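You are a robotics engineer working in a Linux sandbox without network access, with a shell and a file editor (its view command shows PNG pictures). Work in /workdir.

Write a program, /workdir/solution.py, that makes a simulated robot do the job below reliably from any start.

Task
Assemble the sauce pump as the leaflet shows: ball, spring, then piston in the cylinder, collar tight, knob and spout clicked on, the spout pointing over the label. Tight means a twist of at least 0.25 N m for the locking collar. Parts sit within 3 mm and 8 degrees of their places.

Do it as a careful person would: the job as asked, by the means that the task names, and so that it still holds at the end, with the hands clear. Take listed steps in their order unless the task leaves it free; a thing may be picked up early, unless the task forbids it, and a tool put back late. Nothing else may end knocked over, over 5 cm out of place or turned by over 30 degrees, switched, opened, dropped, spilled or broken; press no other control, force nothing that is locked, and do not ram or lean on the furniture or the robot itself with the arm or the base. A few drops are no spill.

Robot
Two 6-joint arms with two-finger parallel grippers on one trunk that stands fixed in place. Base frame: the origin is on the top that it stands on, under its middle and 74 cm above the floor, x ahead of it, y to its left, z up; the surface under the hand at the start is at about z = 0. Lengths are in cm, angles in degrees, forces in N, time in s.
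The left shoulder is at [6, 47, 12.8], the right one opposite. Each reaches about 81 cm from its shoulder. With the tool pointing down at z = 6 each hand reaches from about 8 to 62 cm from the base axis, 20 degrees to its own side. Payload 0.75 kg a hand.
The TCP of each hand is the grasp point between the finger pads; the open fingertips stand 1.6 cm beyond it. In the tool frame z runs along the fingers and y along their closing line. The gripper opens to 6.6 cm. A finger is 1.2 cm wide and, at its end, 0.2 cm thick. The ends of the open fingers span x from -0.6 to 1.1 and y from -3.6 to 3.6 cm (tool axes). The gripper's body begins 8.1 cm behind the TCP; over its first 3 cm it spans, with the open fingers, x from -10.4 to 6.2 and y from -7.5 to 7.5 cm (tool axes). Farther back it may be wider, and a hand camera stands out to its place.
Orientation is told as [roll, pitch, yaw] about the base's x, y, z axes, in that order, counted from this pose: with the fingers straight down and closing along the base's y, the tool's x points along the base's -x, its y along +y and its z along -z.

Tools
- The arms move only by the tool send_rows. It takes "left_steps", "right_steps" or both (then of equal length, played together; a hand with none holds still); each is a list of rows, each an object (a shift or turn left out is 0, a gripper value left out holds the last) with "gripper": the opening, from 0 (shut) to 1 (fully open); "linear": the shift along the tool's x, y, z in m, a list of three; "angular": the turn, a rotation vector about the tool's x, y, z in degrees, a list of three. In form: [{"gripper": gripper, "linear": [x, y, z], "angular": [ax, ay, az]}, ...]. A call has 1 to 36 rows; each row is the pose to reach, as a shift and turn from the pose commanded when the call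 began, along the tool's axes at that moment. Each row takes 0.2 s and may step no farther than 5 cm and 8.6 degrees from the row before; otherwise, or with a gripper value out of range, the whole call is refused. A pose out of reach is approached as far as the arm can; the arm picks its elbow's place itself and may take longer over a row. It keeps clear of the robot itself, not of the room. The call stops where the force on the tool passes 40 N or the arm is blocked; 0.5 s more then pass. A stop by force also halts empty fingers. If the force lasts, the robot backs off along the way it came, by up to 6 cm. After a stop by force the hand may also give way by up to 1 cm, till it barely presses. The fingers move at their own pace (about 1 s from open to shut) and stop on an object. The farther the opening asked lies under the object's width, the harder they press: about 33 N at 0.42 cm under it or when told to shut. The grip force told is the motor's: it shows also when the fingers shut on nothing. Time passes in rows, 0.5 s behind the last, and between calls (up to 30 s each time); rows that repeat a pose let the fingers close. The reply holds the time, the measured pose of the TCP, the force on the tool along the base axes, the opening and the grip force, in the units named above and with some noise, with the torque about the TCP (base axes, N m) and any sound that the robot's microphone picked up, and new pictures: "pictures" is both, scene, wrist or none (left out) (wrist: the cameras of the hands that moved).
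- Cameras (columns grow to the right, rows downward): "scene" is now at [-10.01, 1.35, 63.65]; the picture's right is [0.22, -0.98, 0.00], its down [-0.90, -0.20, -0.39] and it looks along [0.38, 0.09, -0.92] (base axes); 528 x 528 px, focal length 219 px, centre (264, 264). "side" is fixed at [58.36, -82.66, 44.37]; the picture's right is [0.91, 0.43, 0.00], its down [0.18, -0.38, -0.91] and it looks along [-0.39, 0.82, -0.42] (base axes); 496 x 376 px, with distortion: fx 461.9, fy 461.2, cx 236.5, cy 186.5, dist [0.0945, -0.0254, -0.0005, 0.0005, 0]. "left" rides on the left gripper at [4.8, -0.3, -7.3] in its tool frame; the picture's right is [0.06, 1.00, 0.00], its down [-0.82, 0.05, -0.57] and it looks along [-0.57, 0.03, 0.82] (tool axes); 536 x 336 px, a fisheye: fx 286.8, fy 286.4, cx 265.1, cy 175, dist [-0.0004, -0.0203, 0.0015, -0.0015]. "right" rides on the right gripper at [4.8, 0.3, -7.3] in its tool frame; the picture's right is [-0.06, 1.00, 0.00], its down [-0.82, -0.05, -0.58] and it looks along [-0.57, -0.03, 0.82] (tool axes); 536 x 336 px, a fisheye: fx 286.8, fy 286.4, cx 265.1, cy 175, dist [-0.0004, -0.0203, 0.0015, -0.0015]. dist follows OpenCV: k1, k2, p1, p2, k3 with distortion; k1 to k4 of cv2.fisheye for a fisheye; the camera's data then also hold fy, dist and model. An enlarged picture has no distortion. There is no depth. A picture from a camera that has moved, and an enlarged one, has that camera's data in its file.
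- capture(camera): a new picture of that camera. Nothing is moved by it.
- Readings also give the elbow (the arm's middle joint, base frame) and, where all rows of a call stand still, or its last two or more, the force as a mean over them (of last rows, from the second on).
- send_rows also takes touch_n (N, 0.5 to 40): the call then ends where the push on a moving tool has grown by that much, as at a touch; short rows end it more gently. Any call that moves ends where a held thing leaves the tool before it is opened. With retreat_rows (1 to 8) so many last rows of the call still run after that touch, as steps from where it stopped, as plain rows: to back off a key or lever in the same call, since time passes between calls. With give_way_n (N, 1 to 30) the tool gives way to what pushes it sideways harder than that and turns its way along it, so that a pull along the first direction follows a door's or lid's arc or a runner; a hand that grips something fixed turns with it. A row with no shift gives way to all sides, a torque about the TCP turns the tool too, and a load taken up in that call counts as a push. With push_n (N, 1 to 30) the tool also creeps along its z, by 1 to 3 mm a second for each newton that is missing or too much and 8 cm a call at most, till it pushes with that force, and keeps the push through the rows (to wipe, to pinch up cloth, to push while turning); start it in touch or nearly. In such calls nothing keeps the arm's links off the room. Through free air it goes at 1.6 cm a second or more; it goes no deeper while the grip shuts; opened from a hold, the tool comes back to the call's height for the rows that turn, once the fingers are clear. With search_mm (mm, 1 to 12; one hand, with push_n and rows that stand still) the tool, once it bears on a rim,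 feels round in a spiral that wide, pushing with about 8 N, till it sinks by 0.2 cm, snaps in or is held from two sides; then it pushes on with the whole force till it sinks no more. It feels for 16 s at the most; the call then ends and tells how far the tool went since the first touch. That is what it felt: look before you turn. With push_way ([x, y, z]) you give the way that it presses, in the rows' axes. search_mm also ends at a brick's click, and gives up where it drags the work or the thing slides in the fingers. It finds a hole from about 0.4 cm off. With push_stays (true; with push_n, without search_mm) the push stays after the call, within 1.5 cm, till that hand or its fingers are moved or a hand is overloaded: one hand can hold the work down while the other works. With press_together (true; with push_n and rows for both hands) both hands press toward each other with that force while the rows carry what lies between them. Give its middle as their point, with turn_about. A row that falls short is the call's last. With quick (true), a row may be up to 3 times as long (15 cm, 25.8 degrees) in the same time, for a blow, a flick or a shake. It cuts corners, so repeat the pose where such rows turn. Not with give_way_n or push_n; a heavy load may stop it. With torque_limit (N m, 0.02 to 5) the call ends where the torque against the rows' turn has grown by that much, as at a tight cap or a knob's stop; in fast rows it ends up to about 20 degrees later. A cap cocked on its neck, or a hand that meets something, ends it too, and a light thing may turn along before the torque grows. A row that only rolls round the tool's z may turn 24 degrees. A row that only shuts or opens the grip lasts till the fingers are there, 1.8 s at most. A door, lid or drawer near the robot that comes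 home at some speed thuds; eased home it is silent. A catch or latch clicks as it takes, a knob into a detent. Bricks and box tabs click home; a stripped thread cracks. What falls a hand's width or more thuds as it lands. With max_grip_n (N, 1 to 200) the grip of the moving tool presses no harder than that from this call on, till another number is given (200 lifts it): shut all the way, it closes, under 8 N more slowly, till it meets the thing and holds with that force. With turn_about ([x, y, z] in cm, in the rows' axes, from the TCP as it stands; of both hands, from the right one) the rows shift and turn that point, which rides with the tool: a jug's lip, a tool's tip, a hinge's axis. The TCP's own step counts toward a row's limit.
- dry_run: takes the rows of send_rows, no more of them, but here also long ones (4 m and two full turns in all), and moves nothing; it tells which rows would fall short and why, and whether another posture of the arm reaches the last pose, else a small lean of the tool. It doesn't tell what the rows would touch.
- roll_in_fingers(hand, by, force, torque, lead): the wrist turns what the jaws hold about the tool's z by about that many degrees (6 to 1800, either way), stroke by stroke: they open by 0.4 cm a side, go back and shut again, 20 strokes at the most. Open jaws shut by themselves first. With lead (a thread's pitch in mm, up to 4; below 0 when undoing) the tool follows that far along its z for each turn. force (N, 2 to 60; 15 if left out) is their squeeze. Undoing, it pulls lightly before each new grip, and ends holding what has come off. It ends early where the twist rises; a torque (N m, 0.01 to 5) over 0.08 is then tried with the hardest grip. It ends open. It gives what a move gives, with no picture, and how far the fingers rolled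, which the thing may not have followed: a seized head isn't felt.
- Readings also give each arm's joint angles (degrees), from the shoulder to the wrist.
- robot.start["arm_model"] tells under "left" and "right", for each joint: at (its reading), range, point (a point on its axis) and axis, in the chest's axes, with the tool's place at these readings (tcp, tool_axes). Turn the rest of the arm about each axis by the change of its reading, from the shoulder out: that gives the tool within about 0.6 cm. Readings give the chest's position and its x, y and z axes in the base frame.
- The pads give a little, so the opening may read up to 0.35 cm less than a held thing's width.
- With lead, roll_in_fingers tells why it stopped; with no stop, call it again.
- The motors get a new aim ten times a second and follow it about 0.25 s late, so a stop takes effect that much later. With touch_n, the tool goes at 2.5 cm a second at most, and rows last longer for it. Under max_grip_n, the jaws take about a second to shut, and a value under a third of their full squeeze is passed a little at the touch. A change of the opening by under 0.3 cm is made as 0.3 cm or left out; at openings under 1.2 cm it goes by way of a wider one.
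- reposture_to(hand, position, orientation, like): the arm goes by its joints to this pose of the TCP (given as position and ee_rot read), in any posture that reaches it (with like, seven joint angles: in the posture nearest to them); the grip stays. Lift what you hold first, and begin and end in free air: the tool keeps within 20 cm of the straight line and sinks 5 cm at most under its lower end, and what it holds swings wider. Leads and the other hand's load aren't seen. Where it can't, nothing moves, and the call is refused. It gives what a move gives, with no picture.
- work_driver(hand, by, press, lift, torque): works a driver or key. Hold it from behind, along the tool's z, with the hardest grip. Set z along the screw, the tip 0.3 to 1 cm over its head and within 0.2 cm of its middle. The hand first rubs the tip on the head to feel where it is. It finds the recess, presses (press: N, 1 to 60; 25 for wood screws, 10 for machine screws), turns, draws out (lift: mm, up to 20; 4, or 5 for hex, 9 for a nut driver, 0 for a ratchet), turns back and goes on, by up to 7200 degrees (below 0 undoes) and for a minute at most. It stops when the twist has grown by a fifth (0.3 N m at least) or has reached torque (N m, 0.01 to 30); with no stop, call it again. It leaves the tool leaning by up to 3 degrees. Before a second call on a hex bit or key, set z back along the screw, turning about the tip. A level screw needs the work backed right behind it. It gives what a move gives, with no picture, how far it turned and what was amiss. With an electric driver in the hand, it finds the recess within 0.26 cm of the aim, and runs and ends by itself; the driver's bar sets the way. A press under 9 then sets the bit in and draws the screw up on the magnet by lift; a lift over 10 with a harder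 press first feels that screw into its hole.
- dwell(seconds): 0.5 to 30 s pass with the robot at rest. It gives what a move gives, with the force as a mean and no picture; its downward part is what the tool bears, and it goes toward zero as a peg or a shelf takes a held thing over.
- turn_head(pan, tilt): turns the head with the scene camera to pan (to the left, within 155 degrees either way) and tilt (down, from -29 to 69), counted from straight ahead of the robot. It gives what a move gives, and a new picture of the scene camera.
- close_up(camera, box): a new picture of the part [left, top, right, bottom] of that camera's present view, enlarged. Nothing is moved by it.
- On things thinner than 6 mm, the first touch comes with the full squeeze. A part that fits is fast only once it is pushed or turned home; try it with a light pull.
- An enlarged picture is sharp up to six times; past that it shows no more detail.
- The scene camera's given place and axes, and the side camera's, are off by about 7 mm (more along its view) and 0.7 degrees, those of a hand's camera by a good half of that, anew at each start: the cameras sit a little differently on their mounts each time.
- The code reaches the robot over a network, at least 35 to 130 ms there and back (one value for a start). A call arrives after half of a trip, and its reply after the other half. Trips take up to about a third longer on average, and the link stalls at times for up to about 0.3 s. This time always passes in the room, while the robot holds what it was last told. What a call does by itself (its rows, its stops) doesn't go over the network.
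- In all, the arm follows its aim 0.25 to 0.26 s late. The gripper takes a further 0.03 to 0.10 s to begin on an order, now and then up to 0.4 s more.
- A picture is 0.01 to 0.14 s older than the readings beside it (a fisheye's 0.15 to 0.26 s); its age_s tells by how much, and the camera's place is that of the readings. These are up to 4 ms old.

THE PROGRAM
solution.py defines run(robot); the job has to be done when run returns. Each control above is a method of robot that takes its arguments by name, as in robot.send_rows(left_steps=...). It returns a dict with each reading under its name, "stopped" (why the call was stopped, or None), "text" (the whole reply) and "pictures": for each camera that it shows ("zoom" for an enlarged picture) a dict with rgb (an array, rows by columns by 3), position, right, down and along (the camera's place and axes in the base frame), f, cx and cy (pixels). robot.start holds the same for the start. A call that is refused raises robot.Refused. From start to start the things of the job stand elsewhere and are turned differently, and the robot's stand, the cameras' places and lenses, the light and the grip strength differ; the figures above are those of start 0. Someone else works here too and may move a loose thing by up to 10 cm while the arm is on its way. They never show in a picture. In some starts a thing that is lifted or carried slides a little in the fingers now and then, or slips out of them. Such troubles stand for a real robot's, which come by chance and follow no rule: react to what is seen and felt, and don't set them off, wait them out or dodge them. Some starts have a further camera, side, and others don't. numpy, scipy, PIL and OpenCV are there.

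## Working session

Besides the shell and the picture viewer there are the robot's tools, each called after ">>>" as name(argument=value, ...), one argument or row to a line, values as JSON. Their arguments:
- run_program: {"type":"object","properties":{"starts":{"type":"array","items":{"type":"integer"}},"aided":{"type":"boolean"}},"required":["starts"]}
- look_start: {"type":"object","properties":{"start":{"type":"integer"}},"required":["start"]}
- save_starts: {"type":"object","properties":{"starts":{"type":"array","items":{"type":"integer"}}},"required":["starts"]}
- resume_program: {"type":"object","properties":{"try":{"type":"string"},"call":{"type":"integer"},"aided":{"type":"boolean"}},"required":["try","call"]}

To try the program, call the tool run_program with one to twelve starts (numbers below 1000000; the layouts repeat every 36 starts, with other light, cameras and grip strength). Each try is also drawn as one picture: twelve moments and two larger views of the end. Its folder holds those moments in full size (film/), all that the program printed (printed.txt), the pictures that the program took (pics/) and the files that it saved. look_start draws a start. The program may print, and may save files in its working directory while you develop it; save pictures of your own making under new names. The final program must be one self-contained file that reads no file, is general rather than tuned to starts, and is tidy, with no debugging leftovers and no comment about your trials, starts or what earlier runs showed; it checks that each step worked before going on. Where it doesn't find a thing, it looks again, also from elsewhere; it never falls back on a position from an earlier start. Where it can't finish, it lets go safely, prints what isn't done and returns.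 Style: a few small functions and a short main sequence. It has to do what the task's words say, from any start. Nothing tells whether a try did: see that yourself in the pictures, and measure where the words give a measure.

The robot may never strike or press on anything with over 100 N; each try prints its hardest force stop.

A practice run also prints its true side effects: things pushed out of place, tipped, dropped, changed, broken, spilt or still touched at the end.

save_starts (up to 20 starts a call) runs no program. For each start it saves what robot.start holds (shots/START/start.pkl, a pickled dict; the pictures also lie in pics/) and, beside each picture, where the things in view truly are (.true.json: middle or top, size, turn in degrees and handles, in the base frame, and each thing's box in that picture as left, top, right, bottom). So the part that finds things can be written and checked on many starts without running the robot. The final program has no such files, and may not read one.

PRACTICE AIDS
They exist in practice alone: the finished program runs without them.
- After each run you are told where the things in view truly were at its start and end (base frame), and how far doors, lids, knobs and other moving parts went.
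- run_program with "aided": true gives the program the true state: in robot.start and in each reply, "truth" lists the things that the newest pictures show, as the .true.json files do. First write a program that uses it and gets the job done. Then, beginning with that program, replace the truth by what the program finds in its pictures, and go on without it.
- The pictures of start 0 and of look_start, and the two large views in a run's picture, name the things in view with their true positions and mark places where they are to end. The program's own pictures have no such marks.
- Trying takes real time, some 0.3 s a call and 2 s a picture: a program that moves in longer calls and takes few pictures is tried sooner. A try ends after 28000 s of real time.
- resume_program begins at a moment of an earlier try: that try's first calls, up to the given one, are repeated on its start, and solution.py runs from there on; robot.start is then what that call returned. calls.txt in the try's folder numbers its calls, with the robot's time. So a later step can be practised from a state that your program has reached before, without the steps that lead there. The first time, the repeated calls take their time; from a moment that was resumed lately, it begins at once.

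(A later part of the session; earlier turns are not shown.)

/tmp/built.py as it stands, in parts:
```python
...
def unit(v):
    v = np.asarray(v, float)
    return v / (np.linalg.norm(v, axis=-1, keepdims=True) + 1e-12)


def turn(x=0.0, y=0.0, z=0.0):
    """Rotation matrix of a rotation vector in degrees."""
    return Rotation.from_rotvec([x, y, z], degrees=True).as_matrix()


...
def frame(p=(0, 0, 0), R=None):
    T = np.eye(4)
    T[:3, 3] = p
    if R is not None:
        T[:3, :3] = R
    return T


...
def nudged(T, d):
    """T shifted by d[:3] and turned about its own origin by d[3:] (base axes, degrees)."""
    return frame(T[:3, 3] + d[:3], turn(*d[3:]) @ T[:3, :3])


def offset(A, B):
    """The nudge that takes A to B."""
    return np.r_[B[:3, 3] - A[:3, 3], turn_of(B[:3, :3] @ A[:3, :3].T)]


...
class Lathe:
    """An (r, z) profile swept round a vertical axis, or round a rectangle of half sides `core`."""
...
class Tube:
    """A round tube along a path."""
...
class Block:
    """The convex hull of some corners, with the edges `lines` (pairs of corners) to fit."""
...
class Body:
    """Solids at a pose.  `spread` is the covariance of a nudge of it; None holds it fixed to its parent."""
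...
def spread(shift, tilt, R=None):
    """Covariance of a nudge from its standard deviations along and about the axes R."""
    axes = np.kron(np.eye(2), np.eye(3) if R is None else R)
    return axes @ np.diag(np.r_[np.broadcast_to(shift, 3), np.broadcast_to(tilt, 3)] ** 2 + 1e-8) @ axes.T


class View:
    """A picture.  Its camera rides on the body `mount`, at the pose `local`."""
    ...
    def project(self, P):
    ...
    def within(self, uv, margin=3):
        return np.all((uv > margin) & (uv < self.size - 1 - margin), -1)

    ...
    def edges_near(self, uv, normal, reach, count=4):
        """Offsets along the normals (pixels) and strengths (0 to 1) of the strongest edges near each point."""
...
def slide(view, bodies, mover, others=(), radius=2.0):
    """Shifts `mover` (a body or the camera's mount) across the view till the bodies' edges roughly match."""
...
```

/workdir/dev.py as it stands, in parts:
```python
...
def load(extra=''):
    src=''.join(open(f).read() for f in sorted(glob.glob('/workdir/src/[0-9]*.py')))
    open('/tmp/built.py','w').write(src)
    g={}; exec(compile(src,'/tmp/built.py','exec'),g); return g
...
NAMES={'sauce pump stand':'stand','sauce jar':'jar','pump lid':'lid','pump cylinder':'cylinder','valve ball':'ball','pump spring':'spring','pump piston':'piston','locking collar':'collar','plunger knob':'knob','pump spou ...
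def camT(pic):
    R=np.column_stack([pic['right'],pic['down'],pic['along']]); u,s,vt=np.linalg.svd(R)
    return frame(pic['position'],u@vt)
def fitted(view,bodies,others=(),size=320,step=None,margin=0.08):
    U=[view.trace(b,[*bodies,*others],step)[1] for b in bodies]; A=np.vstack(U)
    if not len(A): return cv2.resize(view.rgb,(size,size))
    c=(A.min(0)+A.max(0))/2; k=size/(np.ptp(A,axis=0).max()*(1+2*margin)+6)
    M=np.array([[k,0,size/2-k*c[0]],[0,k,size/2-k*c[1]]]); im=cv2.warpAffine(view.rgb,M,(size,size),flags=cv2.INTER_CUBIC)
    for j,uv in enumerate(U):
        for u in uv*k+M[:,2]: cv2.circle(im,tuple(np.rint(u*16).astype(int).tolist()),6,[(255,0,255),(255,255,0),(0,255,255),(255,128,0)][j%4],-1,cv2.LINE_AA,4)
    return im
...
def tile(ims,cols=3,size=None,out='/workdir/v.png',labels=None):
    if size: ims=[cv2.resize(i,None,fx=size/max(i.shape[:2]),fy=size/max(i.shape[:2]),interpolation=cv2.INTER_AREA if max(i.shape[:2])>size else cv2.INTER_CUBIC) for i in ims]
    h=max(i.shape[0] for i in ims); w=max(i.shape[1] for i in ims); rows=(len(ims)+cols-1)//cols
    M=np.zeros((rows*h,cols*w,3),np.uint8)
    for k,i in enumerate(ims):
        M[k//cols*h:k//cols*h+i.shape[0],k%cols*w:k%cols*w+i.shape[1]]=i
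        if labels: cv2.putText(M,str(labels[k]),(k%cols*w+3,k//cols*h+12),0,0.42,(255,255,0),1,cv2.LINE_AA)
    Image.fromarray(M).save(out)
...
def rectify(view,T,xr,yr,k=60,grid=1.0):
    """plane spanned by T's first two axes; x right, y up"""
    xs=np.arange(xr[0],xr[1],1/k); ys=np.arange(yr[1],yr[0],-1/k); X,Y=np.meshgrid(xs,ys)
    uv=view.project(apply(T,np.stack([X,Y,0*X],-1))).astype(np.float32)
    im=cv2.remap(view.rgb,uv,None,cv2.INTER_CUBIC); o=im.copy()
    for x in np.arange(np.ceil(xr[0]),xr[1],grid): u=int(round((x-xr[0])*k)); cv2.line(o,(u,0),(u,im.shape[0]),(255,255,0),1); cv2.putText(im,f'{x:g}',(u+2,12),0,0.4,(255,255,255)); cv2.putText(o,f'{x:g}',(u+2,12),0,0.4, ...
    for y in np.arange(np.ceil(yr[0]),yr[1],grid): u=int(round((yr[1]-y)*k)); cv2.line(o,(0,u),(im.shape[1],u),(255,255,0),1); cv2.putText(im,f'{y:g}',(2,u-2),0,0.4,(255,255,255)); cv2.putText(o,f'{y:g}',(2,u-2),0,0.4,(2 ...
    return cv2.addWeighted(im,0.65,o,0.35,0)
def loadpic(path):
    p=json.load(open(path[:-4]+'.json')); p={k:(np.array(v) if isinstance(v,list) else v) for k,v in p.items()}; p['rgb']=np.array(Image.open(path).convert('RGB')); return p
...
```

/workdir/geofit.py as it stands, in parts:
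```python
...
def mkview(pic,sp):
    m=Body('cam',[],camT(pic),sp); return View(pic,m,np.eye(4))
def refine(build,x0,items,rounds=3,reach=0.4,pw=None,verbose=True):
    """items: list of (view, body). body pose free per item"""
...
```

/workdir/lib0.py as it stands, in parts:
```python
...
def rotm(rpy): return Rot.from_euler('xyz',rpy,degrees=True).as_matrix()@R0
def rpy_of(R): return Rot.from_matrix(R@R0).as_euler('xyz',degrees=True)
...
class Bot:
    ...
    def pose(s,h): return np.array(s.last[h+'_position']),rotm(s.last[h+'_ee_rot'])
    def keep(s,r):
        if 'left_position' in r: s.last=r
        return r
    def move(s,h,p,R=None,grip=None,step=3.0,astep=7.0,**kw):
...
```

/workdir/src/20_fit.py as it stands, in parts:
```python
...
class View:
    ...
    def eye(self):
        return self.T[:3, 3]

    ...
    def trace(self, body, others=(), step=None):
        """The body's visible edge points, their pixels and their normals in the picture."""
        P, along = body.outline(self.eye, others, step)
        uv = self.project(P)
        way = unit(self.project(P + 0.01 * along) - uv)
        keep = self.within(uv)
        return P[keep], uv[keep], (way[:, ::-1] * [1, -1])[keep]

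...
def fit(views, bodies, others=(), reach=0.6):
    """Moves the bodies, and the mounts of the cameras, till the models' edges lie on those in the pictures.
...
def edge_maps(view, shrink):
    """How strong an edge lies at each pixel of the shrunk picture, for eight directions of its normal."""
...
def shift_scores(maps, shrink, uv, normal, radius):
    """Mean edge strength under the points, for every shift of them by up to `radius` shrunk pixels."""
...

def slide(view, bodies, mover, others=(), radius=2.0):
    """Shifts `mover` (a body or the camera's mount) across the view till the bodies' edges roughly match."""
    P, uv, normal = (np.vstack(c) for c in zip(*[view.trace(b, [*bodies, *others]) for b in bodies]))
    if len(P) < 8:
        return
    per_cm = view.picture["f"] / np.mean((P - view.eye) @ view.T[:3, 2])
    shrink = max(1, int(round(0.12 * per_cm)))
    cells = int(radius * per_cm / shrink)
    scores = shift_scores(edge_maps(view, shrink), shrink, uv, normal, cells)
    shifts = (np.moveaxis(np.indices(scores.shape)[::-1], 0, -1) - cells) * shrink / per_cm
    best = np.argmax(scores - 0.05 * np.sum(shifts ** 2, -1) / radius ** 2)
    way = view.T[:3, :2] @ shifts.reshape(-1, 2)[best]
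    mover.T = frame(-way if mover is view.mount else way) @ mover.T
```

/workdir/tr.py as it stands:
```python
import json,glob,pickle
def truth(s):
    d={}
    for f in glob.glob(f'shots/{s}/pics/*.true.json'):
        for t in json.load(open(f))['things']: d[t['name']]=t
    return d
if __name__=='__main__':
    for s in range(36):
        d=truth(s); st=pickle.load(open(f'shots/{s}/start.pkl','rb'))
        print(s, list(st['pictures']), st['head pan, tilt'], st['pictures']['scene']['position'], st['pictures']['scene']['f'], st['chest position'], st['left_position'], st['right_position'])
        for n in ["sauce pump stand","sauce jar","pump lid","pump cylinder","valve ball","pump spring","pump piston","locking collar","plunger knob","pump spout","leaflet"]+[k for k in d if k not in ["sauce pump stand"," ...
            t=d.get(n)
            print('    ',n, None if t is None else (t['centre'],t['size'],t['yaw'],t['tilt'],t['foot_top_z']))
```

```bash
cd /workdir; cat > exp/e5.py <<'E'
def run(robot):
    b=Bot(robot)
    b.move('left',[30,47,24],rotm([0,0,0]))
    b.move('right',[25,-20,22],rotm([0,0,50]))
    def dry(h,p,R):
        p0,Ra=b.pose(h); d=Ra.T@(np.array(p)-p0); a=Rot.from_matrix(Ra.T@R).as_rotvec(degrees=True)
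        r=robot.dry_run(**{h+'_steps':[{'linear':list(d/100),'angular':list(a)}]})
        print(p,rpy_of(R).round(),'->',r['text'].replace('\n',' | ')[:600],[k for k in r if k not in('text','stopped','truth','pictures')][:3])
    for p in ([15,-20,20],[10,-20,20],[6,-25,8],[0,-15,8],[15,0,20],[12,0,10],[60,0,20]):
        dry('right',p,rotm([0,0,80]))
    try:
        r=b.keep(robot.reposture_to(hand='right',position=[7,-25,18],orientation=[0,0,80])); print(r['text'])
    except robot.Refused as e: print('refused',e)
    r=b.move('right',[4,-22,18],rotm([0,0,80]),pictures='scene'); print(r['text'])
    r=b.move('right',[10,-2,20],rotm([0,0,80]),pictures='scene'); print(r['text'])
E
cat lib0.py exp/e5.py > solution.py
```

```text
(no output)
```

>>> run_program(
  starts=[7],
)

```text
start 7: the program ran to its end; ended at 8 s after 12 calls; force stops 0; side effects: none; picture: runs/009_start7/film.png
truly, at the start (base frame, cm): sauce pump stand middle [20.3, -3.0, 4.3], turned 60.0 degrees; sauce jar middle [43.8, 1.8, 4.3], turned -148.0 degrees; pump lid middle [26.3, 29.4, 1.6], turned -68.0 degrees; pump cylinder middle [14.6, -20.0, 5.4], turned 53.0 degrees; valve ball middle [28.5, -28.0, 2.8], turned -90.0 degrees; pump spring middle [38.3, -16.6, 2.4], turned -155.0 degrees; pump piston middle [41.8, -21.2, 3.9], turned 18.0 degrees; locking collar middle [24.3, 11.0, 1.4], turned -166.0 degrees; plunger knob middle [34.3, 17.0, 1.4], turned -161.0 degrees; pump spout middle [20.5, -31.6, 0.9], turned -20.0 degrees; leaflet middle [58.8, -31.1, 13.3], turned -89.0 degrees
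truly, at the end (base frame, cm): sauce pump stand middle [20.3, -3.0, 4.3], turned 60.0 degrees; sauce jar middle [43.8, 1.8, 4.3], turned -148.0 degrees; pump lid middle [26.3, 29.4, 1.6], turned -68.0 degrees; pump cylinder middle [14.6, -20.0, 5.4], turned 53.0 degrees; valve ball middle [28.5, -28.0, 2.8], turned -90.0 degrees; pump spring middle [38.3, -16.6, 2.4], turned -155.0 degrees; pump piston middle [41.8, -21.2, 3.9], turned 18.0 degrees; locking collar middle [24.3, 11.0, 1.4], turned -166.0 degrees; plunger knob middle [34.3, 17.0, 1.4], turned -161.0 degrees; pump spout middle [20.5, -31.6, 0.9], turned -20.0 degrees; tined rotor middle [31.0, 85.5, 6.1], turned -90.0 degrees
ear posture reaches the last pose from here; it does with the tool turned by [2.0, 15.0, 1.0] degrees about the base axes) ['right hand would fall short']
[12, 0, 10] [ 0.  0. 80.] -> right hand would fall short: row 1 (row 1: the arm would meet the robot's body; short by 8.0 cm and 9.0 degrees; no clear posture reaches the last pose from here; it does with the tool turned by [5.0, 30.0, 1.0] degrees about the base axes) ['right hand would fall short']
[60, 0, 20] [ 0.  0. 80.] -> right hand would fall short: row 1 (row 1: the arm is stretched; short by 18.3 cm and 14.0 degrees; no clear posture reaches the last pose from here) ['right hand would fall short']
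refused it found no way there; nothing moved
clock: 7.2
left_position: [30.18, 46.98, 23.73]
left_ee_rot: [-0.7, 0.6, 0.0]
left_ft_force: [9.1, -1.1, 2.1]
left_ft_torque: [0.01, -0.29, 0.05]
left_width: 6.6
left_gripper_force: 0.1
left_joint angles: [-0.5, -21.8, 0.0, 110.2, 0.7, 92.2, -0.5]
left_elbow: [0.41, 47.0, 42.88]
right_position: [12.38, -21.25, 19.59]
right_ee_rot: [-0.6, 0.2, 68.0]
right_ft_force: [3.8, 11.4, 5.5]
right_ft_torque: [-0.24, 0.12, 0.02]
right_width: 6.6
right_gripper_force: 0.0
right_joint angles: [76.5, -17.1, 0.0, 114.1, -0.6, 83.3, 8.5]
right_elbow: [5.28, -50.11, 43.19]
right hand out of reach, approached as far as the arm can: row 5 (row 5: the arm would meet the robot's body; short by 0.5 cm and 1.0 degrees)
right joints allow a turn about the tool's z of: [160.0, -180.0]
chest position: [0.0, -0.0, 12.79]
chest axes: [[1.0, 0.0, 0.0], [0.0, 1.0, 0.0], [0.0, 0.0, 1.0]]
head pan, tilt: [3.3, 65.6]
clock: 8.0
left_position: [30.16, 46.97, 23.73]
left_ee_rot: [-0.7, 0.6, 0.0]
left_ft_force: [9.0, -0.2, 2.5]
left_ft_torque: [0.04, -0.27, 0.0]
left_width: 6.6
left_gripper_force: 0.0
left_joint angles: [-0.5, -21.8, 0.0, 110.2, 0.7, 92.2, -0.5]
left_elbow: [0.41, 47.0, 42.88]
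right_position: [12.33, -21.22, 19.57]
right_ee_rot: [-0.6, 0.1, 68.2]
right_ft_force: [2.4, 6.6, 2.0]
right_ft_torque: [-0.3, 0.07, 0.0]
right_width: 6.6
right_gripper_force: 0.1
right_joint angles: [76.6, -17.1, 0.0, 114.2, -0.6, 83.2, 8.5]
right_elbow: [5.28, -50.11, 43.19]
right hand out of reach, approached as far as the arm can: row 1 (row 1: the arm would meet the robot's body; short by 2.5 cm and 2.0 degrees)
right joints allow a turn about the tool's z of: [160.0, -20.0]
chest position: [0.0, -0.0, 12.79]
chest axes: [[1.0, 0.0, 0.0], [0.0, 1.0, 0.0], [0.0, 0.0, 1.0]]
head pan, tilt: [3.3, 65.6]
```

```bash
cd /workdir; d=$(ls -d runs/* | tail -1); head -9 $d/printed.txt | cut -c1-900
```

```text
[15, -20, 20] [ 0.  0. 80.] -> every row is in reach ['every row is in reach']
[10, -20, 20] [ 0.  0. 80.] -> right hand would fall short: row 1 (row 1: the arm would meet the robot's body; short by 2.8 cm and 6.0 degrees; no clear posture reaches the last pose from here; it does with the tool turned by [-9.0, 12.0, 0.0] degrees about the base axes) ['right hand would fall short']
[6, -25, 8] [ 0.  0. 80.] -> right hand would fall short: row 1 (row 1: the arm would meet the robot's body; short by 7.4 cm and 9.0 degrees; no clear posture reaches the last pose from here; it does with the tool turned by [2.0, 15.0, 1.0] degrees about the base axes) ['right hand would fall short']
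[0, -15, 8] [ 0.  0. 80.] -> right hand would fall short: row 1 (row 1: the arm would meet the robot's body; short by 15.4 cm and 16.0 degrees; no clear posture reaches the last pose from here) ['right hand would fall short']
[15, 0, 20] [ 0.  0. 80.] -> right hand would fall short: row 1 (row 1: the arm would meet the robot's body; short by 3.8 cm and 5.0 degrees; no clear posture reaches the last pose from here; it does with the tool turned by [2.0, 15.0, 1.0] degrees about the base axes) ['right hand would fall short']
[12, 0, 10] [ 0.  0. 80.] -> right hand would fall short: row 1 (row 1: the arm would meet the robot's body; short by 8.0 cm and 9.0 degrees; no clear posture reaches the last pose from here; it does with the tool turned by [5.0, 30.0, 1.0] degrees about the base axes) ['right hand would fall short']
[60, 0, 20] [ 0.  0. 80.] -> right hand would fall short: row 1 (row 1: the arm is stretched; short by 18.3 cm and 14.0 degrees; no clear posture reaches the last pose from here) ['right hand would fall short']
refused it found no way there; nothing moved
clock: 7.2
```

```bash
cd /workdir; cat > g5.py <<'E'
from geofit import *
K=pickle.load(open('runs/008_start3/kin.pkl','rb')); D=K['D']
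v=mkview(loadpic('runs/004_start0/pics/003_zoom.png'),None)
d=[d for d in D if d['tag']=='hand rack']
v2=mkview(K['start']['pictures']['scene'],None)
a=rectify(mkview(loadpic('runs/004_start0/pics/001_right.png'),None),frame([28.5,-28,2.5],turn(z=-90)),(-12,24),(-7,6),30,2)
ims=[x['pic']['rgb'] for x in D if x['tag']=='fingers'][:3]
ims=[(255*(i/255.)**0.6).astype(np.uint8) for i in ims]
top=np.hstack(ims)[:420]; M=np.zeros((420+a.shape[0],top.shape[1],3),np.uint8); M[:420]=top; M[420:,:a.shape[1]]=a; M[420:,a.shape[1]:a.shape[1]+390]=cv2.resize(d[0]['pic']['rgb'],(390,390))
Image.fromarray(M).save('v.png')
E
python3 g5.py
```

```text
(no output)
```

View /workdir/v.png

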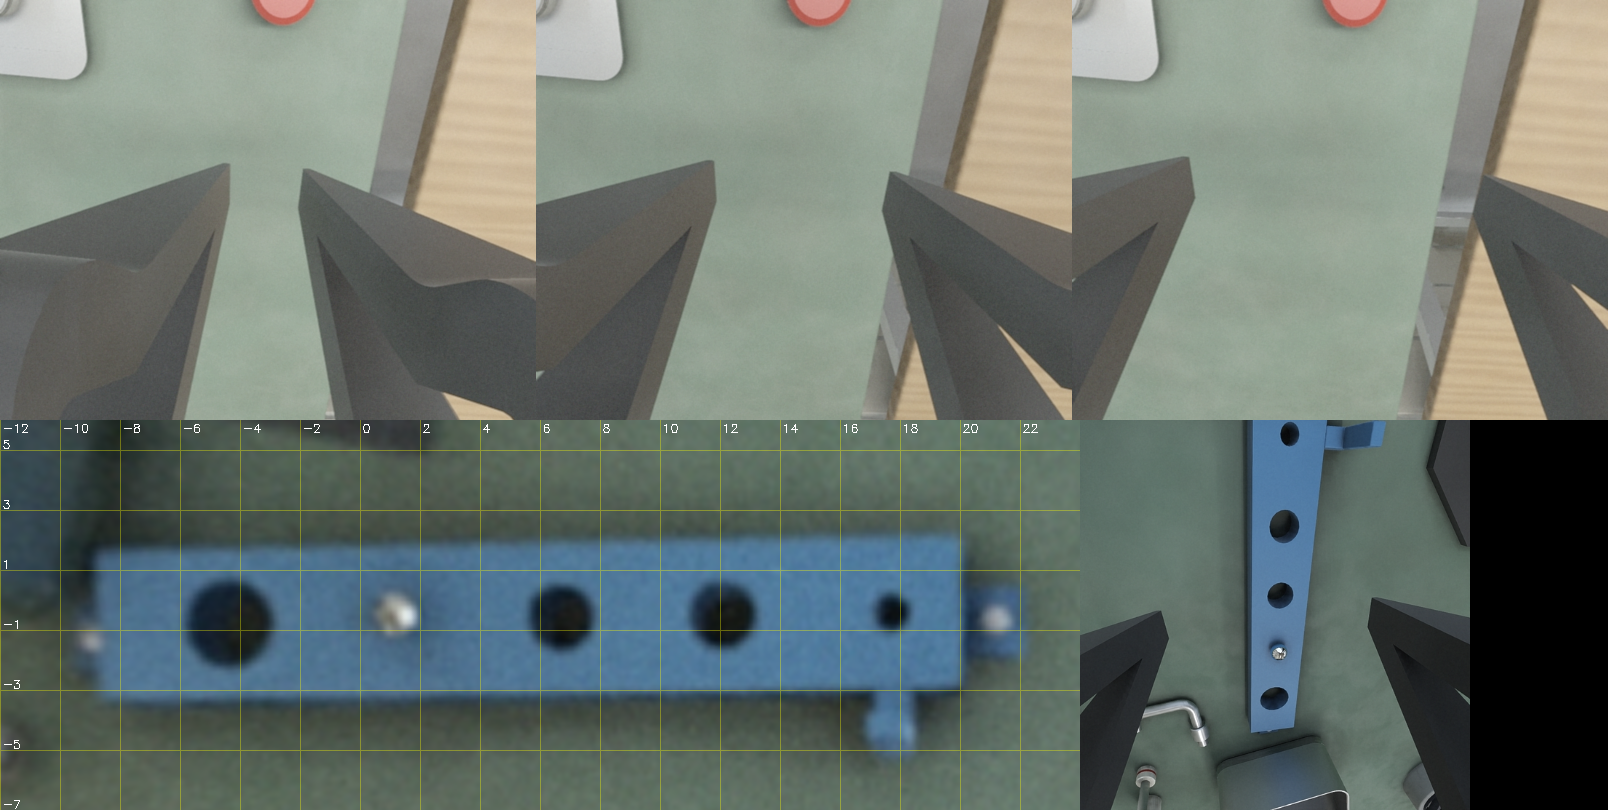

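```bash
cd /workdir; cat > g6.py <<'E'
from geofit import *
def fingers(w,a=0.5,t=0.18,cx=2.2,cy=1.6,dx=-2.2,dy=0.1,ey=0.1,g=0.0,zt=1.6,b=-0.5):
    out=[]
    for s in (1,-1):
        c=np.array([[a,0,zt],[a,t,zt],[b,0,zt],[b,t,zt],[cx,ey,-2.5],[cx,cy,-2.5],[dx,dy,-4.5],[dx,1.5,-4.5]])
        c[:,1]=s*(c[:,1]+w/2+g); out.append(Block(c,[(1,5),(0,2),(2,6),(0,1)]))
    return out
items=[]
for st in (3,7):
    for d in pickle.load(open(f'runs/008_start{st}/kin.pkl','rb'))['D']:
        if d['tag']!='fingers': continue
        h=d['hand']; T=frame(d['read'][h+'_position'],rotm(d['read'][h+'_ee_rot'])); C=inv(T)@camT(d['pic'])
        items.append((f'{st}{h}',d['read'][h+'_width'],d['pic'],C))
keys=sorted({i[0] for i in items}); mounts={k:Body(k,[],[i[3] for i in items if i[0]==k][0],spread(0.4,0.4)) for k in keys}; M0={k:m.T.copy() for k,m in mounts.items()}
x=dict(t=0.18,cx=2.2,cy=1.6,dx=-2.2,dy=0.1,g=0.0,b=-0.5)
views=[View(p,mounts[k],np.eye(4)) for k,w,p,C in items]
from scipy.optimize import least_squares
for k in keys:
    i=[j for j,it in enumerate(items) if it[0]==k][1]
    b=Body('f',fingers(items[i][1],**x),np.eye(4),step=0.1); slide(views[i],[b],mounts[k],radius=0.8)
for rnd,R in enumerate((30,20,12,6,4)):
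    obs=[]
    for v,(k,w,p,C) in zip(views,items):
        for fi,s in enumerate(fingers(w,**x)):
            for (i,j) in s.lines:
                A,B=s.corners[i],s.corners[j]; L=np.linalg.norm(B-A); n=max(3,int(min(L,3.5)/0.1)); t=(np.arange(n)+1)/(n+1)*min(1,3.5/L)
                P=A+t[:,None]*(B-A); uv=v.project(P); wy=unit(v.project(P+0.01*(B-A))-uv); nr=wy[:,::-1]*[1,-1]; ok=v.within(uv,8)
                if ok.sum()<2 or (L<0.3 and rnd<3): continue
                pl,stg=v.edges_near(uv[ok],nr[ok],R,1); g=stg[:,0]>0.6
                obs.append((v,k,w,fi,i,j,(uv[ok]+nr[ok]*pl)[g]))
    names=list(x)
    def res(z):
        for n,k in enumerate(keys): mounts[k].T=nudged(M0[k],z[len(names)+6*n:][:6])
        F={w:fingers(w,**dict(zip(names,z))) for w in {o[2] for o in obs}}; r=[]
        for v,k,w,fi,i,j,u in obs:
            a,b=v.project(F[w][fi].corners[[i,j]]); r.append((u-a)@(unit(b-a)[::-1]*[1,-1]))
        return np.r_[np.concatenate(r),z[len(names):]/np.tile([.4,.4,.4,.2,.2,.2],4)]
    z=np.r_[[x[n] for n in names],np.concatenate([offset(M0[k],mounts[k].T) for k in keys])]
    o=least_squares(res,z,loss='cauchy',f_scale=R/5,max_nfev=15); r=res(o.x); x=dict(zip(names,o.x))
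print({k:round(float(v),3) for k,v in x.items()},np.median(np.abs(r)))
for k in keys: print(k,offset(M0[k],mounts[k].T))
pickle.dump({k:m.T for k,m in mounts.items()},open('mounts.pkl','wb'))
ims=[fitted(v,[Body('f',fingers(it[1],**x),np.eye(4),step=0.1)],size=320) for v,it in zip(views[::5],items[::5])]
def rack(x0=-10,x1=19,w=2.5,h1=-5.6,h2=5.6,h3=11.1,h4=16.7,r1=1.45,r2=1.1,r3=1.1,r4=0.6,H=2.4):
    c=[[x,y,z] for z in (H,0) for x,y in ((x0,-w),(x1,-w),(x1,w),(x0,w))]
    return [Block(c,[(0,1),(1,2),(2,3),(3,0),(4,5),(6,7),(5,6),(7,4)])]+[Lathe([(r,H),(r+0.05,H),(r+0.05,H-0.05)],at=(h,0),rims=[0]) for h,r in ((h1,r1),(h2,r2),(h3,r3),(h4,r4))]
it=[]
for d in pickle.load(open(f'runs/008_start3/kin.pkl','rb'))['D']:
    if d['tag']!='hand rack': continue
    v=mkview(d['pic'],spread(0.7,4)); b=Body('r',rack(),frame([28.5,-28,0],turn(z=-90))); slide(v,[b],v.mount,radius=3.5); fit([v],[b],reach=0.7); it.append((v,b))
refine(rack,dict(x0=-10,x1=19,w=2.5,h1=-5.6,h2=5.6,h3=11.1,h4=16.7,r1=1.45,r2=1.1,r3=1.1,r4=0.6,H=2.4),it,4)
tile(ims+[fitted(v,[b]) for v,b in it[:2]],5)
E
time python3 g6.py
```

```text
{'t': 0.159, 'cx': 1.288, 'cy': 2.013, 'dx': -2.697, 'dy': 0.607, 'g': -0.006, 'b': -0.496} 0.11482478445538931
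3left [-0.82 -0.08  0.33 -0.35  0.33 -0.42]
3right [-0.47  0.06 -0.14  0.04  0.09  0.24]
7left [-0.32  0.03  0.42 -0.47 -0.19 -0.13]
7right [-0.29 -0.12  0.16 -0.12 -0.11  0.15]
3 mad px 0.16 x0=-9.912(0.112) x1=18.931(0.101) w=2.455(0.014) h1=-5.422(0.093) h2=5.734(0.068) h3=11.121(0.074) h4=16.708(0.091) r1=1.459(0.009) r2=1.087(0.008) r3=1.109(0.009) r4=0.587(0.009) H=2.574(0.060)
match [0.27, 0.17, 0.74, 0.63, 0.19, 0.23, 0.25]
real	0m12.622s
user	0m13.954s
sys	0m0.332s
```

View /workdir/v.png

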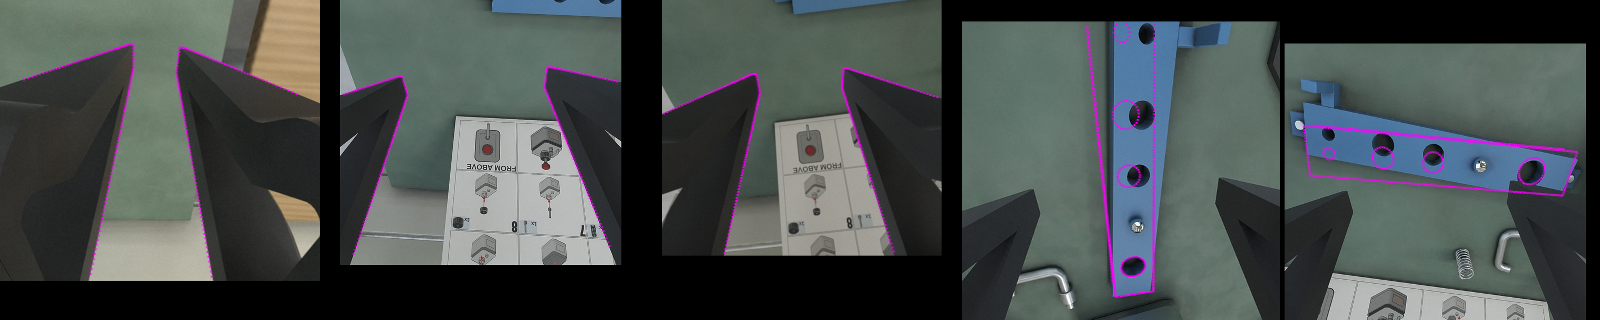

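```bash
cd /workdir; python3 - <<'E'
s=open('src/20_fit.py').read()
i=s.index('def slide(')
s=s[:i]+'''def slide(view, bodies, mover, others=(), radius=2.0, rolls=(0,)):
    """Shifts and rolls `mover` (a body or the camera's mount) across the view till the edges roughly match."""
    P, uv, normal = (np.vstack(c) for c in zip(*[view.trace(b, [*bodies, *others]) for b in bodies]))
    if len(P) < 8:
        return
    per_cm = view.picture["f"] / np.mean((P - view.eye) @ view.T[:3, 2])
    shrink = max(1, int(round((0.1 + 0.02 * np.std(P, 0).max()) * per_cm)))
    maps, cells = edge_maps(view, shrink), int(radius * per_cm / shrink)
    shifts = (np.moveaxis(np.indices((2 * cells + 1,) * 2)[::-1], 0, -1) - cells) * shrink / per_cm
    scores = []
    for roll in rolls:
        R = turn(z=roll)[:2, :2]
        scores.append(shift_scores(maps, shrink, (uv - uv.mean(0)) @ R.T + uv.mean(0), normal @ R.T, cells)
                      - 0.05 * np.sum(shifts ** 2, -1) / radius ** 2)
    k, row, column = np.unravel_index(np.argmax(scores), np.shape(scores))
    middle = P.mean(0)
    move = frame(middle + view.T[:3, :2] @ shifts[row, column], turn(*rolls[k] * unit(middle - view.eye))) @ frame(-middle)
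    mover.T = (inv(move) if mover is view.mount else move) @ mover.T

'''
open('src/20_fit.py','w').write(s)
E
cat > src/15_models.py <<'E'

# ---------------------------------------------------------------- the parts (origin at the foot, label toward -y)


def bent(corners, cut):
    """A path through the corners, with each bend rounded off."""
    c, t = np.array(corners, float), np.linspace(0, 1, 9)[:, None]
    bends = [b + cut * ((1 - t) ** 2 * unit(a - b) + t ** 2 * unit(d - b)) for a, b, d in zip(c, c[1:], c[2:])]
    return np.vstack([c[:1], *bends, c[-1:]])


def coil(radius, turns, heights):
    t = np.linspace(0, turns, 500)
    return np.c_[radius * np.cos(2 * np.pi * t), radius * np.sin(2 * np.pi * t), np.interp(t, [0, 1, turns - 1, turns], heights)]


def box(xs, ys, zs, lines=()):
    return Block(list(itertools.product(xs, ys, zs)), lines)


def finger(side, opening):
    """One finger in the tool's frame."""
    c = np.array([[0.7, 0, 1.6], [0.7, 0.16, 1.6], [-0.3, 0, 1.6], [-0.3, 0.16, 1.6], [1.49, 2.01, -2.5], [-2.5, 0.6, -4.5],
                  [2.6, 0.3, -2.7], [2.0, 2.2, -2.7], [-2.5, 2.2, -4.5], [2.6, 0.6, -5.0], [2.6, 2.6, -5.0]])
    return Block((c + [0, opening / 2, 0]) * [1, side, 1], [(1, 4), (0, 2), (2, 5)])


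CORE = (3.35, 5.15)
NECK, PORT = (0, 1.8), (0, -3.6)
MODELS = {
    "stand": [Lathe([(0, 0), (1.8, 0), (1.8, 0.3), (2, 0.3), (2, 1.48), (2, 8.5), (1.8, 8.5), (1.8, 1.5), (0, 1.5)], core=(3.4, 5.2), rims=[3, 4, 5, 6])],
    "jar": [Lathe([(0, 0), (1.4, 0), (1.65, 0.4), (1.65, 8.6), (1.4, 8.6), (1.4, 0.3), (0, 0.3)], core=CORE, rims=[2, 3, 4])],
    "lid": [Lathe([(0, 0), (1.1, 0), (1.3, 0.6), (1.85, 0.6), (1.85, 0.88), (0, 0.88)], core=CORE, rims=[4]),
            Lathe([(1.56, 0.88), (1.87, 0.88), (1.87, 3.0), (1.8, 3.1), (1.66, 3.1), (1.56, 3.0)], at=NECK, rims=[1, 5]),
            Lathe([(0.59, 0.88), (0.99, 0.88), (0.99, 1.9), (0.69, 1.9), (0.59, 1.8)], at=PORT, rims=[1, 4])],
    "cylinder": [Lathe([(0, 0), (1.25, 0), (1.42, 0.15), (1.42, 9.62), (1.8, 9.62), (1.8, 10.8), (1.26, 10.8), (1.11, 10.64), (1.11, 1), (0, 1)],
                       rims=[2, 4, 5, 6, 7])],
    "piston": [Lathe([(0, 0), (0.9, 0), (1.05, 0.2), (1.05, 0.78), (1.05, 1.06), (1.05, 1.75), (0.49, 1.82), (0.49, 7.64), (0.38, 7.8), (0, 7.8)],
                     rims=[2, 3, 4, 5, 7, 8])],
    "spring": [Tube(coil(0.9, 9, [0.15, 0.39, 4.5, 4.72]), 0.07)],
    "collar": [Lathe([(2.0, 0), (2.5, 0), (2.5, 2.58), (2.31, 2.8), (0.56, 2.8), (0.56, 2.4), (2.0, 2.4)], rims=[1, 2, 3, 4])],
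    "knob": [Lathe([(0, 0), (1.0, 0), (1.0, 1.3), (2.0, 1.3), (2.0, 2.3), (1.6, 2.7), (0, 2.7)], rims=[1, 3, 4, 5])],
    "rack": [box((-9.9, 18.9), (-2.5, 2.5), (0, 2.5), [(1, 3), (3, 7), (7, 5), (5, 1), (0, 2), (2, 6), (6, 4), (4, 0)])]
    + [Lathe([(r, 2.5), (r + 0.02, 2.5), (r + 0.02, 2.48)], at=(x, 0), rims=[0]) for x, r in ((-5.5, 1.46), (5.6, 1.09), (11.1, 1.11), (16.7, 0.59))],
}

E
cat > g7.py <<'E'
from geofit import *
# mean finger position in the read tool frame
O=[]
for st in range(0,36,2):
    s=pickle.load(open(f'shots/{st}/start.pkl','rb'))
    for h in ('left','right'):
        T=frame(s[h+'_position'],rotm(s[h+'_ee_rot'])); p=s['pictures'][h]; C=inv(T)@camT(p)
        m=Body('m',[],C.copy(),spread(0.4,0.05)); v=View(p,m,np.eye(4)); b=Body('f',[finger(k,s[h+'_width']) for k in (1,-1)],np.eye(4),step=0.15)
        slide(v,[b],m,radius=0.8); fit([v],[b],reach=0.3); O.append(np.r_[offset(C,m.T)[:3],b.match])
O=np.array(O); print('cam offset median',np.median(O,0),'sd',O.std(0),'min match',O[:,3].min())
def rack(x0=-9.9,x1=18.9,w=2.5,h1=-5.5,h2=5.6,h3=11.1,h4=16.7,r1=1.45,r2=1.1,r3=1.1,r4=0.6,H=2.5):
    c=[[x,y,z] for z in (2.5,2.5-H) for x,y in ((x0,-w),(x1,-w),(x1,w),(x0,w))]
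    return [Block(c,[(0,1),(1,2),(2,3),(3,0),(4,5),(6,7),(5,6),(7,4)])]+[Lathe([(r,2.5),(r+0.05,2.5),(r+0.05,2.45)],at=(h,0),rims=[0]) for h,r in ((h1,r1),(h2,r2),(h3,r3),(h4,r4))]
from tr import truth
out={}
mounts=pickle.load(open('mounts.pkl','rb'))
for st in (3,7):
    tr={NAMES[k]:v for k,v in truth(st).items() if k in NAMES}; it=[]
    K=pickle.load(open(f'runs/008_start{st}/kin.pkl','rb'))
    for d in K['D']:
        if d['tag']=='fingers': continue
        n=d['tag'][5:]; n=NAMES.get(n,n); h=d['hand']
        T=frame([*tr[n]['centre'][:2],0],turn(z=tr[n]['yaw'])) if n!='rack' else frame([*tr['ball']['centre'][:2],0],turn(z=-90))
        Tr=frame(d['read'][h+'_position'],rotm(d['read'][h+'_ee_rot']))
        hand=Body('h',[finger(k,6.6) for k in (1,-1)],Tr.copy(),spread(1.0,4)); v=View(d['pic'],hand,frame([0.2,0,0])@mounts[f'{st}{h}'])
        b=Body(n,MODELS[n],T)
        slide(v,[b],hand,[hand],radius=4,rolls=range(-9,10,3)); fit([v],[b],[hand],reach=0.9)
        out.setdefault((st,h),[]).append((n,b.match,b.seen,Tr,hand.T,d['read'][h+'_joint angles']))
        if b.match>0.4: print(st,h,n,round(b.match,2),offset(Tr,hand.T),np.array(d['read'][h+'_joint angles']).round())  if st==3 else 0
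        if n=='rack' and b.match>0.45: it.append((v,b))
    for v,b in it: v.mount.solids=[]
    refine(rack,dict(x0=-9.9,w=2.5,h1=-5.5,h2=5.6,h3=11.1,h4=16.7,r1=1.45,r2=1.1,r3=1.1,r4=0.6,H=2.5),it,3)
    out[st]=K['start']['arm_model']
pickle.dump(out,open('kinfit.pkl','wb'))
E
time python3 g7.py
```

```text
cam offset median [-0.13 -0.05 -0.12  0.88] sd [0.27 0.3  0.22 0.11] min match 0.4765239146848737
3 left lid 0.61 [-0.06  0.53 -0.62  1.62  1.75 -2.15] [  8. -44.   0. 130.  16.  89. -33.]
3 left lid 0.67 [ 0.44  1.26 -0.11  1.72  0.35 -1.26] [ 52. -21.   0. 115. -10.  90. -24.]
3 left lid 0.72 [ 0.43  0.67  0.09  2.98  0.38 -1.49] [ 53.  -7.   0. 101.  -5. 102.  19.]
3 left lid 0.68 [ 0.11  0.56 -0.49  1.98  1.82 -2.16] [ 20. -35.   0. 127.   9.  82. -54.]
3 left lid 0.64 [ 0.12  0.65 -0.25  1.79  2.05 -2.  ] [ 21. -14.   0. 112.   7.  88. -87.]
3 left lid 0.67 [ 0.22  0.77 -0.18  2.82  0.08 -1.57] [ 50. -16.   0. 104.   1.  99.  54.]
3 left lid 0.7 [ 0.58  0.63 -0.24  3.19  0.22 -1.47] [ 56. -26.   0. 121.  -3.  78.  98.]
3 left jar 0.44 [ 0.96  0.89 -0.51  2.71 -0.54 -0.94] [ 72. -33.   0. 129. -11.  57.  29.]
3 left jar 0.43 [ 0.74  0.99 -0.13  2.51 -0.46 -1.42] [ 68. -23.   0. 117.  -4.  64.  43.]
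3 left stand 0.49 [ 0.86  0.6  -0.13  3.23 -1.13 -0.94] [ 76.  -8.   0. 115. -16.  42.  37.]
3 left stand 0.43 [-0.02  0.69 -0.57  1.12 -0.51 -2.39] [ 60.  -4.   0. 110.  22.  43.   7.]
3 left stand 0.46 [ 0.75  1.    0.22  2.27 -0.78 -1.45] [75. 13.  0. 82. -6. 65. 48.]
3 left stand 0.43 [ 0.86  1.08  0.23  2.08 -0.4  -1.76] [77. 10.  0. 89. -9. 60. 46.]
3 left stand 0.43 [ 0.87  1.11  0.23  2.01 -0.4  -1.86] [77. 10.  0. 89. -9. 60. 46.]
3 right rack 0.51 [-0.37 -0.42  0.23 -2.3  -5.27  5.78] [ 15.  -3.   0. 100.   5.  98. -76.]
3 right rack 0.65 [ 2.47 -0.55  0.5  -0.16  2.47  5.73] [ 27. -18.   0. 112.   5.  92.  18.]
3 right rack 0.64 [2.28 0.01 0.59 0.88 2.72 5.88] [ 44.  -6.   0.  99.  -4. 103.  29.]
3 right rack 0.51 [ 0.92  0.64  0.46 -1.09 -2.61  5.62] [ 52. -24.   0. 113.  -5.  89.  91.]
3 right rack 0.78 [ 0.   -0.71 -0.01 -2.81 -4.15  5.09] [  8. -20.   0. 111.  10.  95. -51.]
3 right rack 0.75 [ 0.93 -0.4   0.14 -2.03 -1.75  5.89] [ 23. -16.   0. 110.   0.  91. -66.]
3 right rack 0.5 [-0.06  0.01  0.33 -1.52 -4.84  6.2 ] [ 33.  -8.   0. 104.  -7.  92. -89.]
3 right stand 0.52 [-0.52  0.65  0.4   0.22 -6.86  5.17] [ 57. -22.   0. 126.  11.  48.  12.]
3 right stand 0.43 [-0.3   0.61  0.32  0.58 -5.99  5.07] [ 57. -17.   0. 114.   8.  64.   4.]
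3 right stand 0.49 [-0.24  0.3   0.16 -0.39 -6.52  5.17] [ 47. -25.   0. 130.  19.  48. -34.]
3 right stand 0.48 [-0.83  1.32  0.63  0.51 -4.94  6.53] [ 77. -14.   0. 114. -18.  63.  26.]
3 right stand 0.44 [-0.71  1.19  0.57  0.76 -5.34  5.98] [ 74. -13.   0. 108. -10.  69.  37.]
3 right stand 0.47 [ 0.01  0.08 -0.09 -0.96 -6.52  4.39] [ 36. -21.   0. 122.  24.  58. -84.]
3 right stand 0.51 [-0.26  0.31  0.17 -0.35 -6.81  4.78] [ 48. -29.   0. 132.  18.  47. -34.]
3 right jar 0.49 [-0.91  1.29  0.42  0.81 -5.7   6.57] [ 77.   4.   0.  97. -13.  56.  47.]
3 right jar 0.49 [-0.94  1.3   0.39  0.5  -5.84  6.26] [ 76.  -1.   0. 101. -13.  51.  14.]
3 right jar 0.51 [-0.9   1.23  0.42  0.94 -5.91  6.3 ] [ 77.   6.   0.  95. -10.  54.  28.]
3 right jar 0.51 [-0.91  1.23  0.44  0.9  -5.87  6.28] [ 77.   6.   0.  95. -10.  54.  28.]
3 right jar 0.55 [-0.63  0.98  0.15  1.17 -7.19  5.75] [ 66.  -4.   0. 110.   8.  40.   2.]
3 right jar 0.51 [-0.44  1.09  0.44  0.87 -5.4   5.42] [72. 11.  0. 75. -4. 76.  1.]
2 mad px 0.05 x0=-9.955(0.115) w=2.487(0.010) h1=-5.492(0.097) h2=5.630(0.054) h3=11.021(0.033) h4=16.611(0.013) r1=1.469(0.007) r2=1.097(0.006) r3=1.122(0.005) r4=0.606(0.005) H=2.144(0.039)
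match [0.54, 0.67, 0.71, 0.64, 0.85, 0.78, 0.5]
2 mad px 0.11 x0=-9.930(0.128) w=2.473(0.011) h1=-5.413(0.108) h2=5.746(0.059) h3=11.109(0.036) h4=16.652(0.017) r1=1.438(0.008) r2=1.067(0.006) r3=1.095(0.006) r4=0.565(0.008) H=2.491(0.200)
match [0.56, 0.71, 0.63, 0.55]
real	0m9.455s
user	0m10.140s
sys	0m0.152s
```

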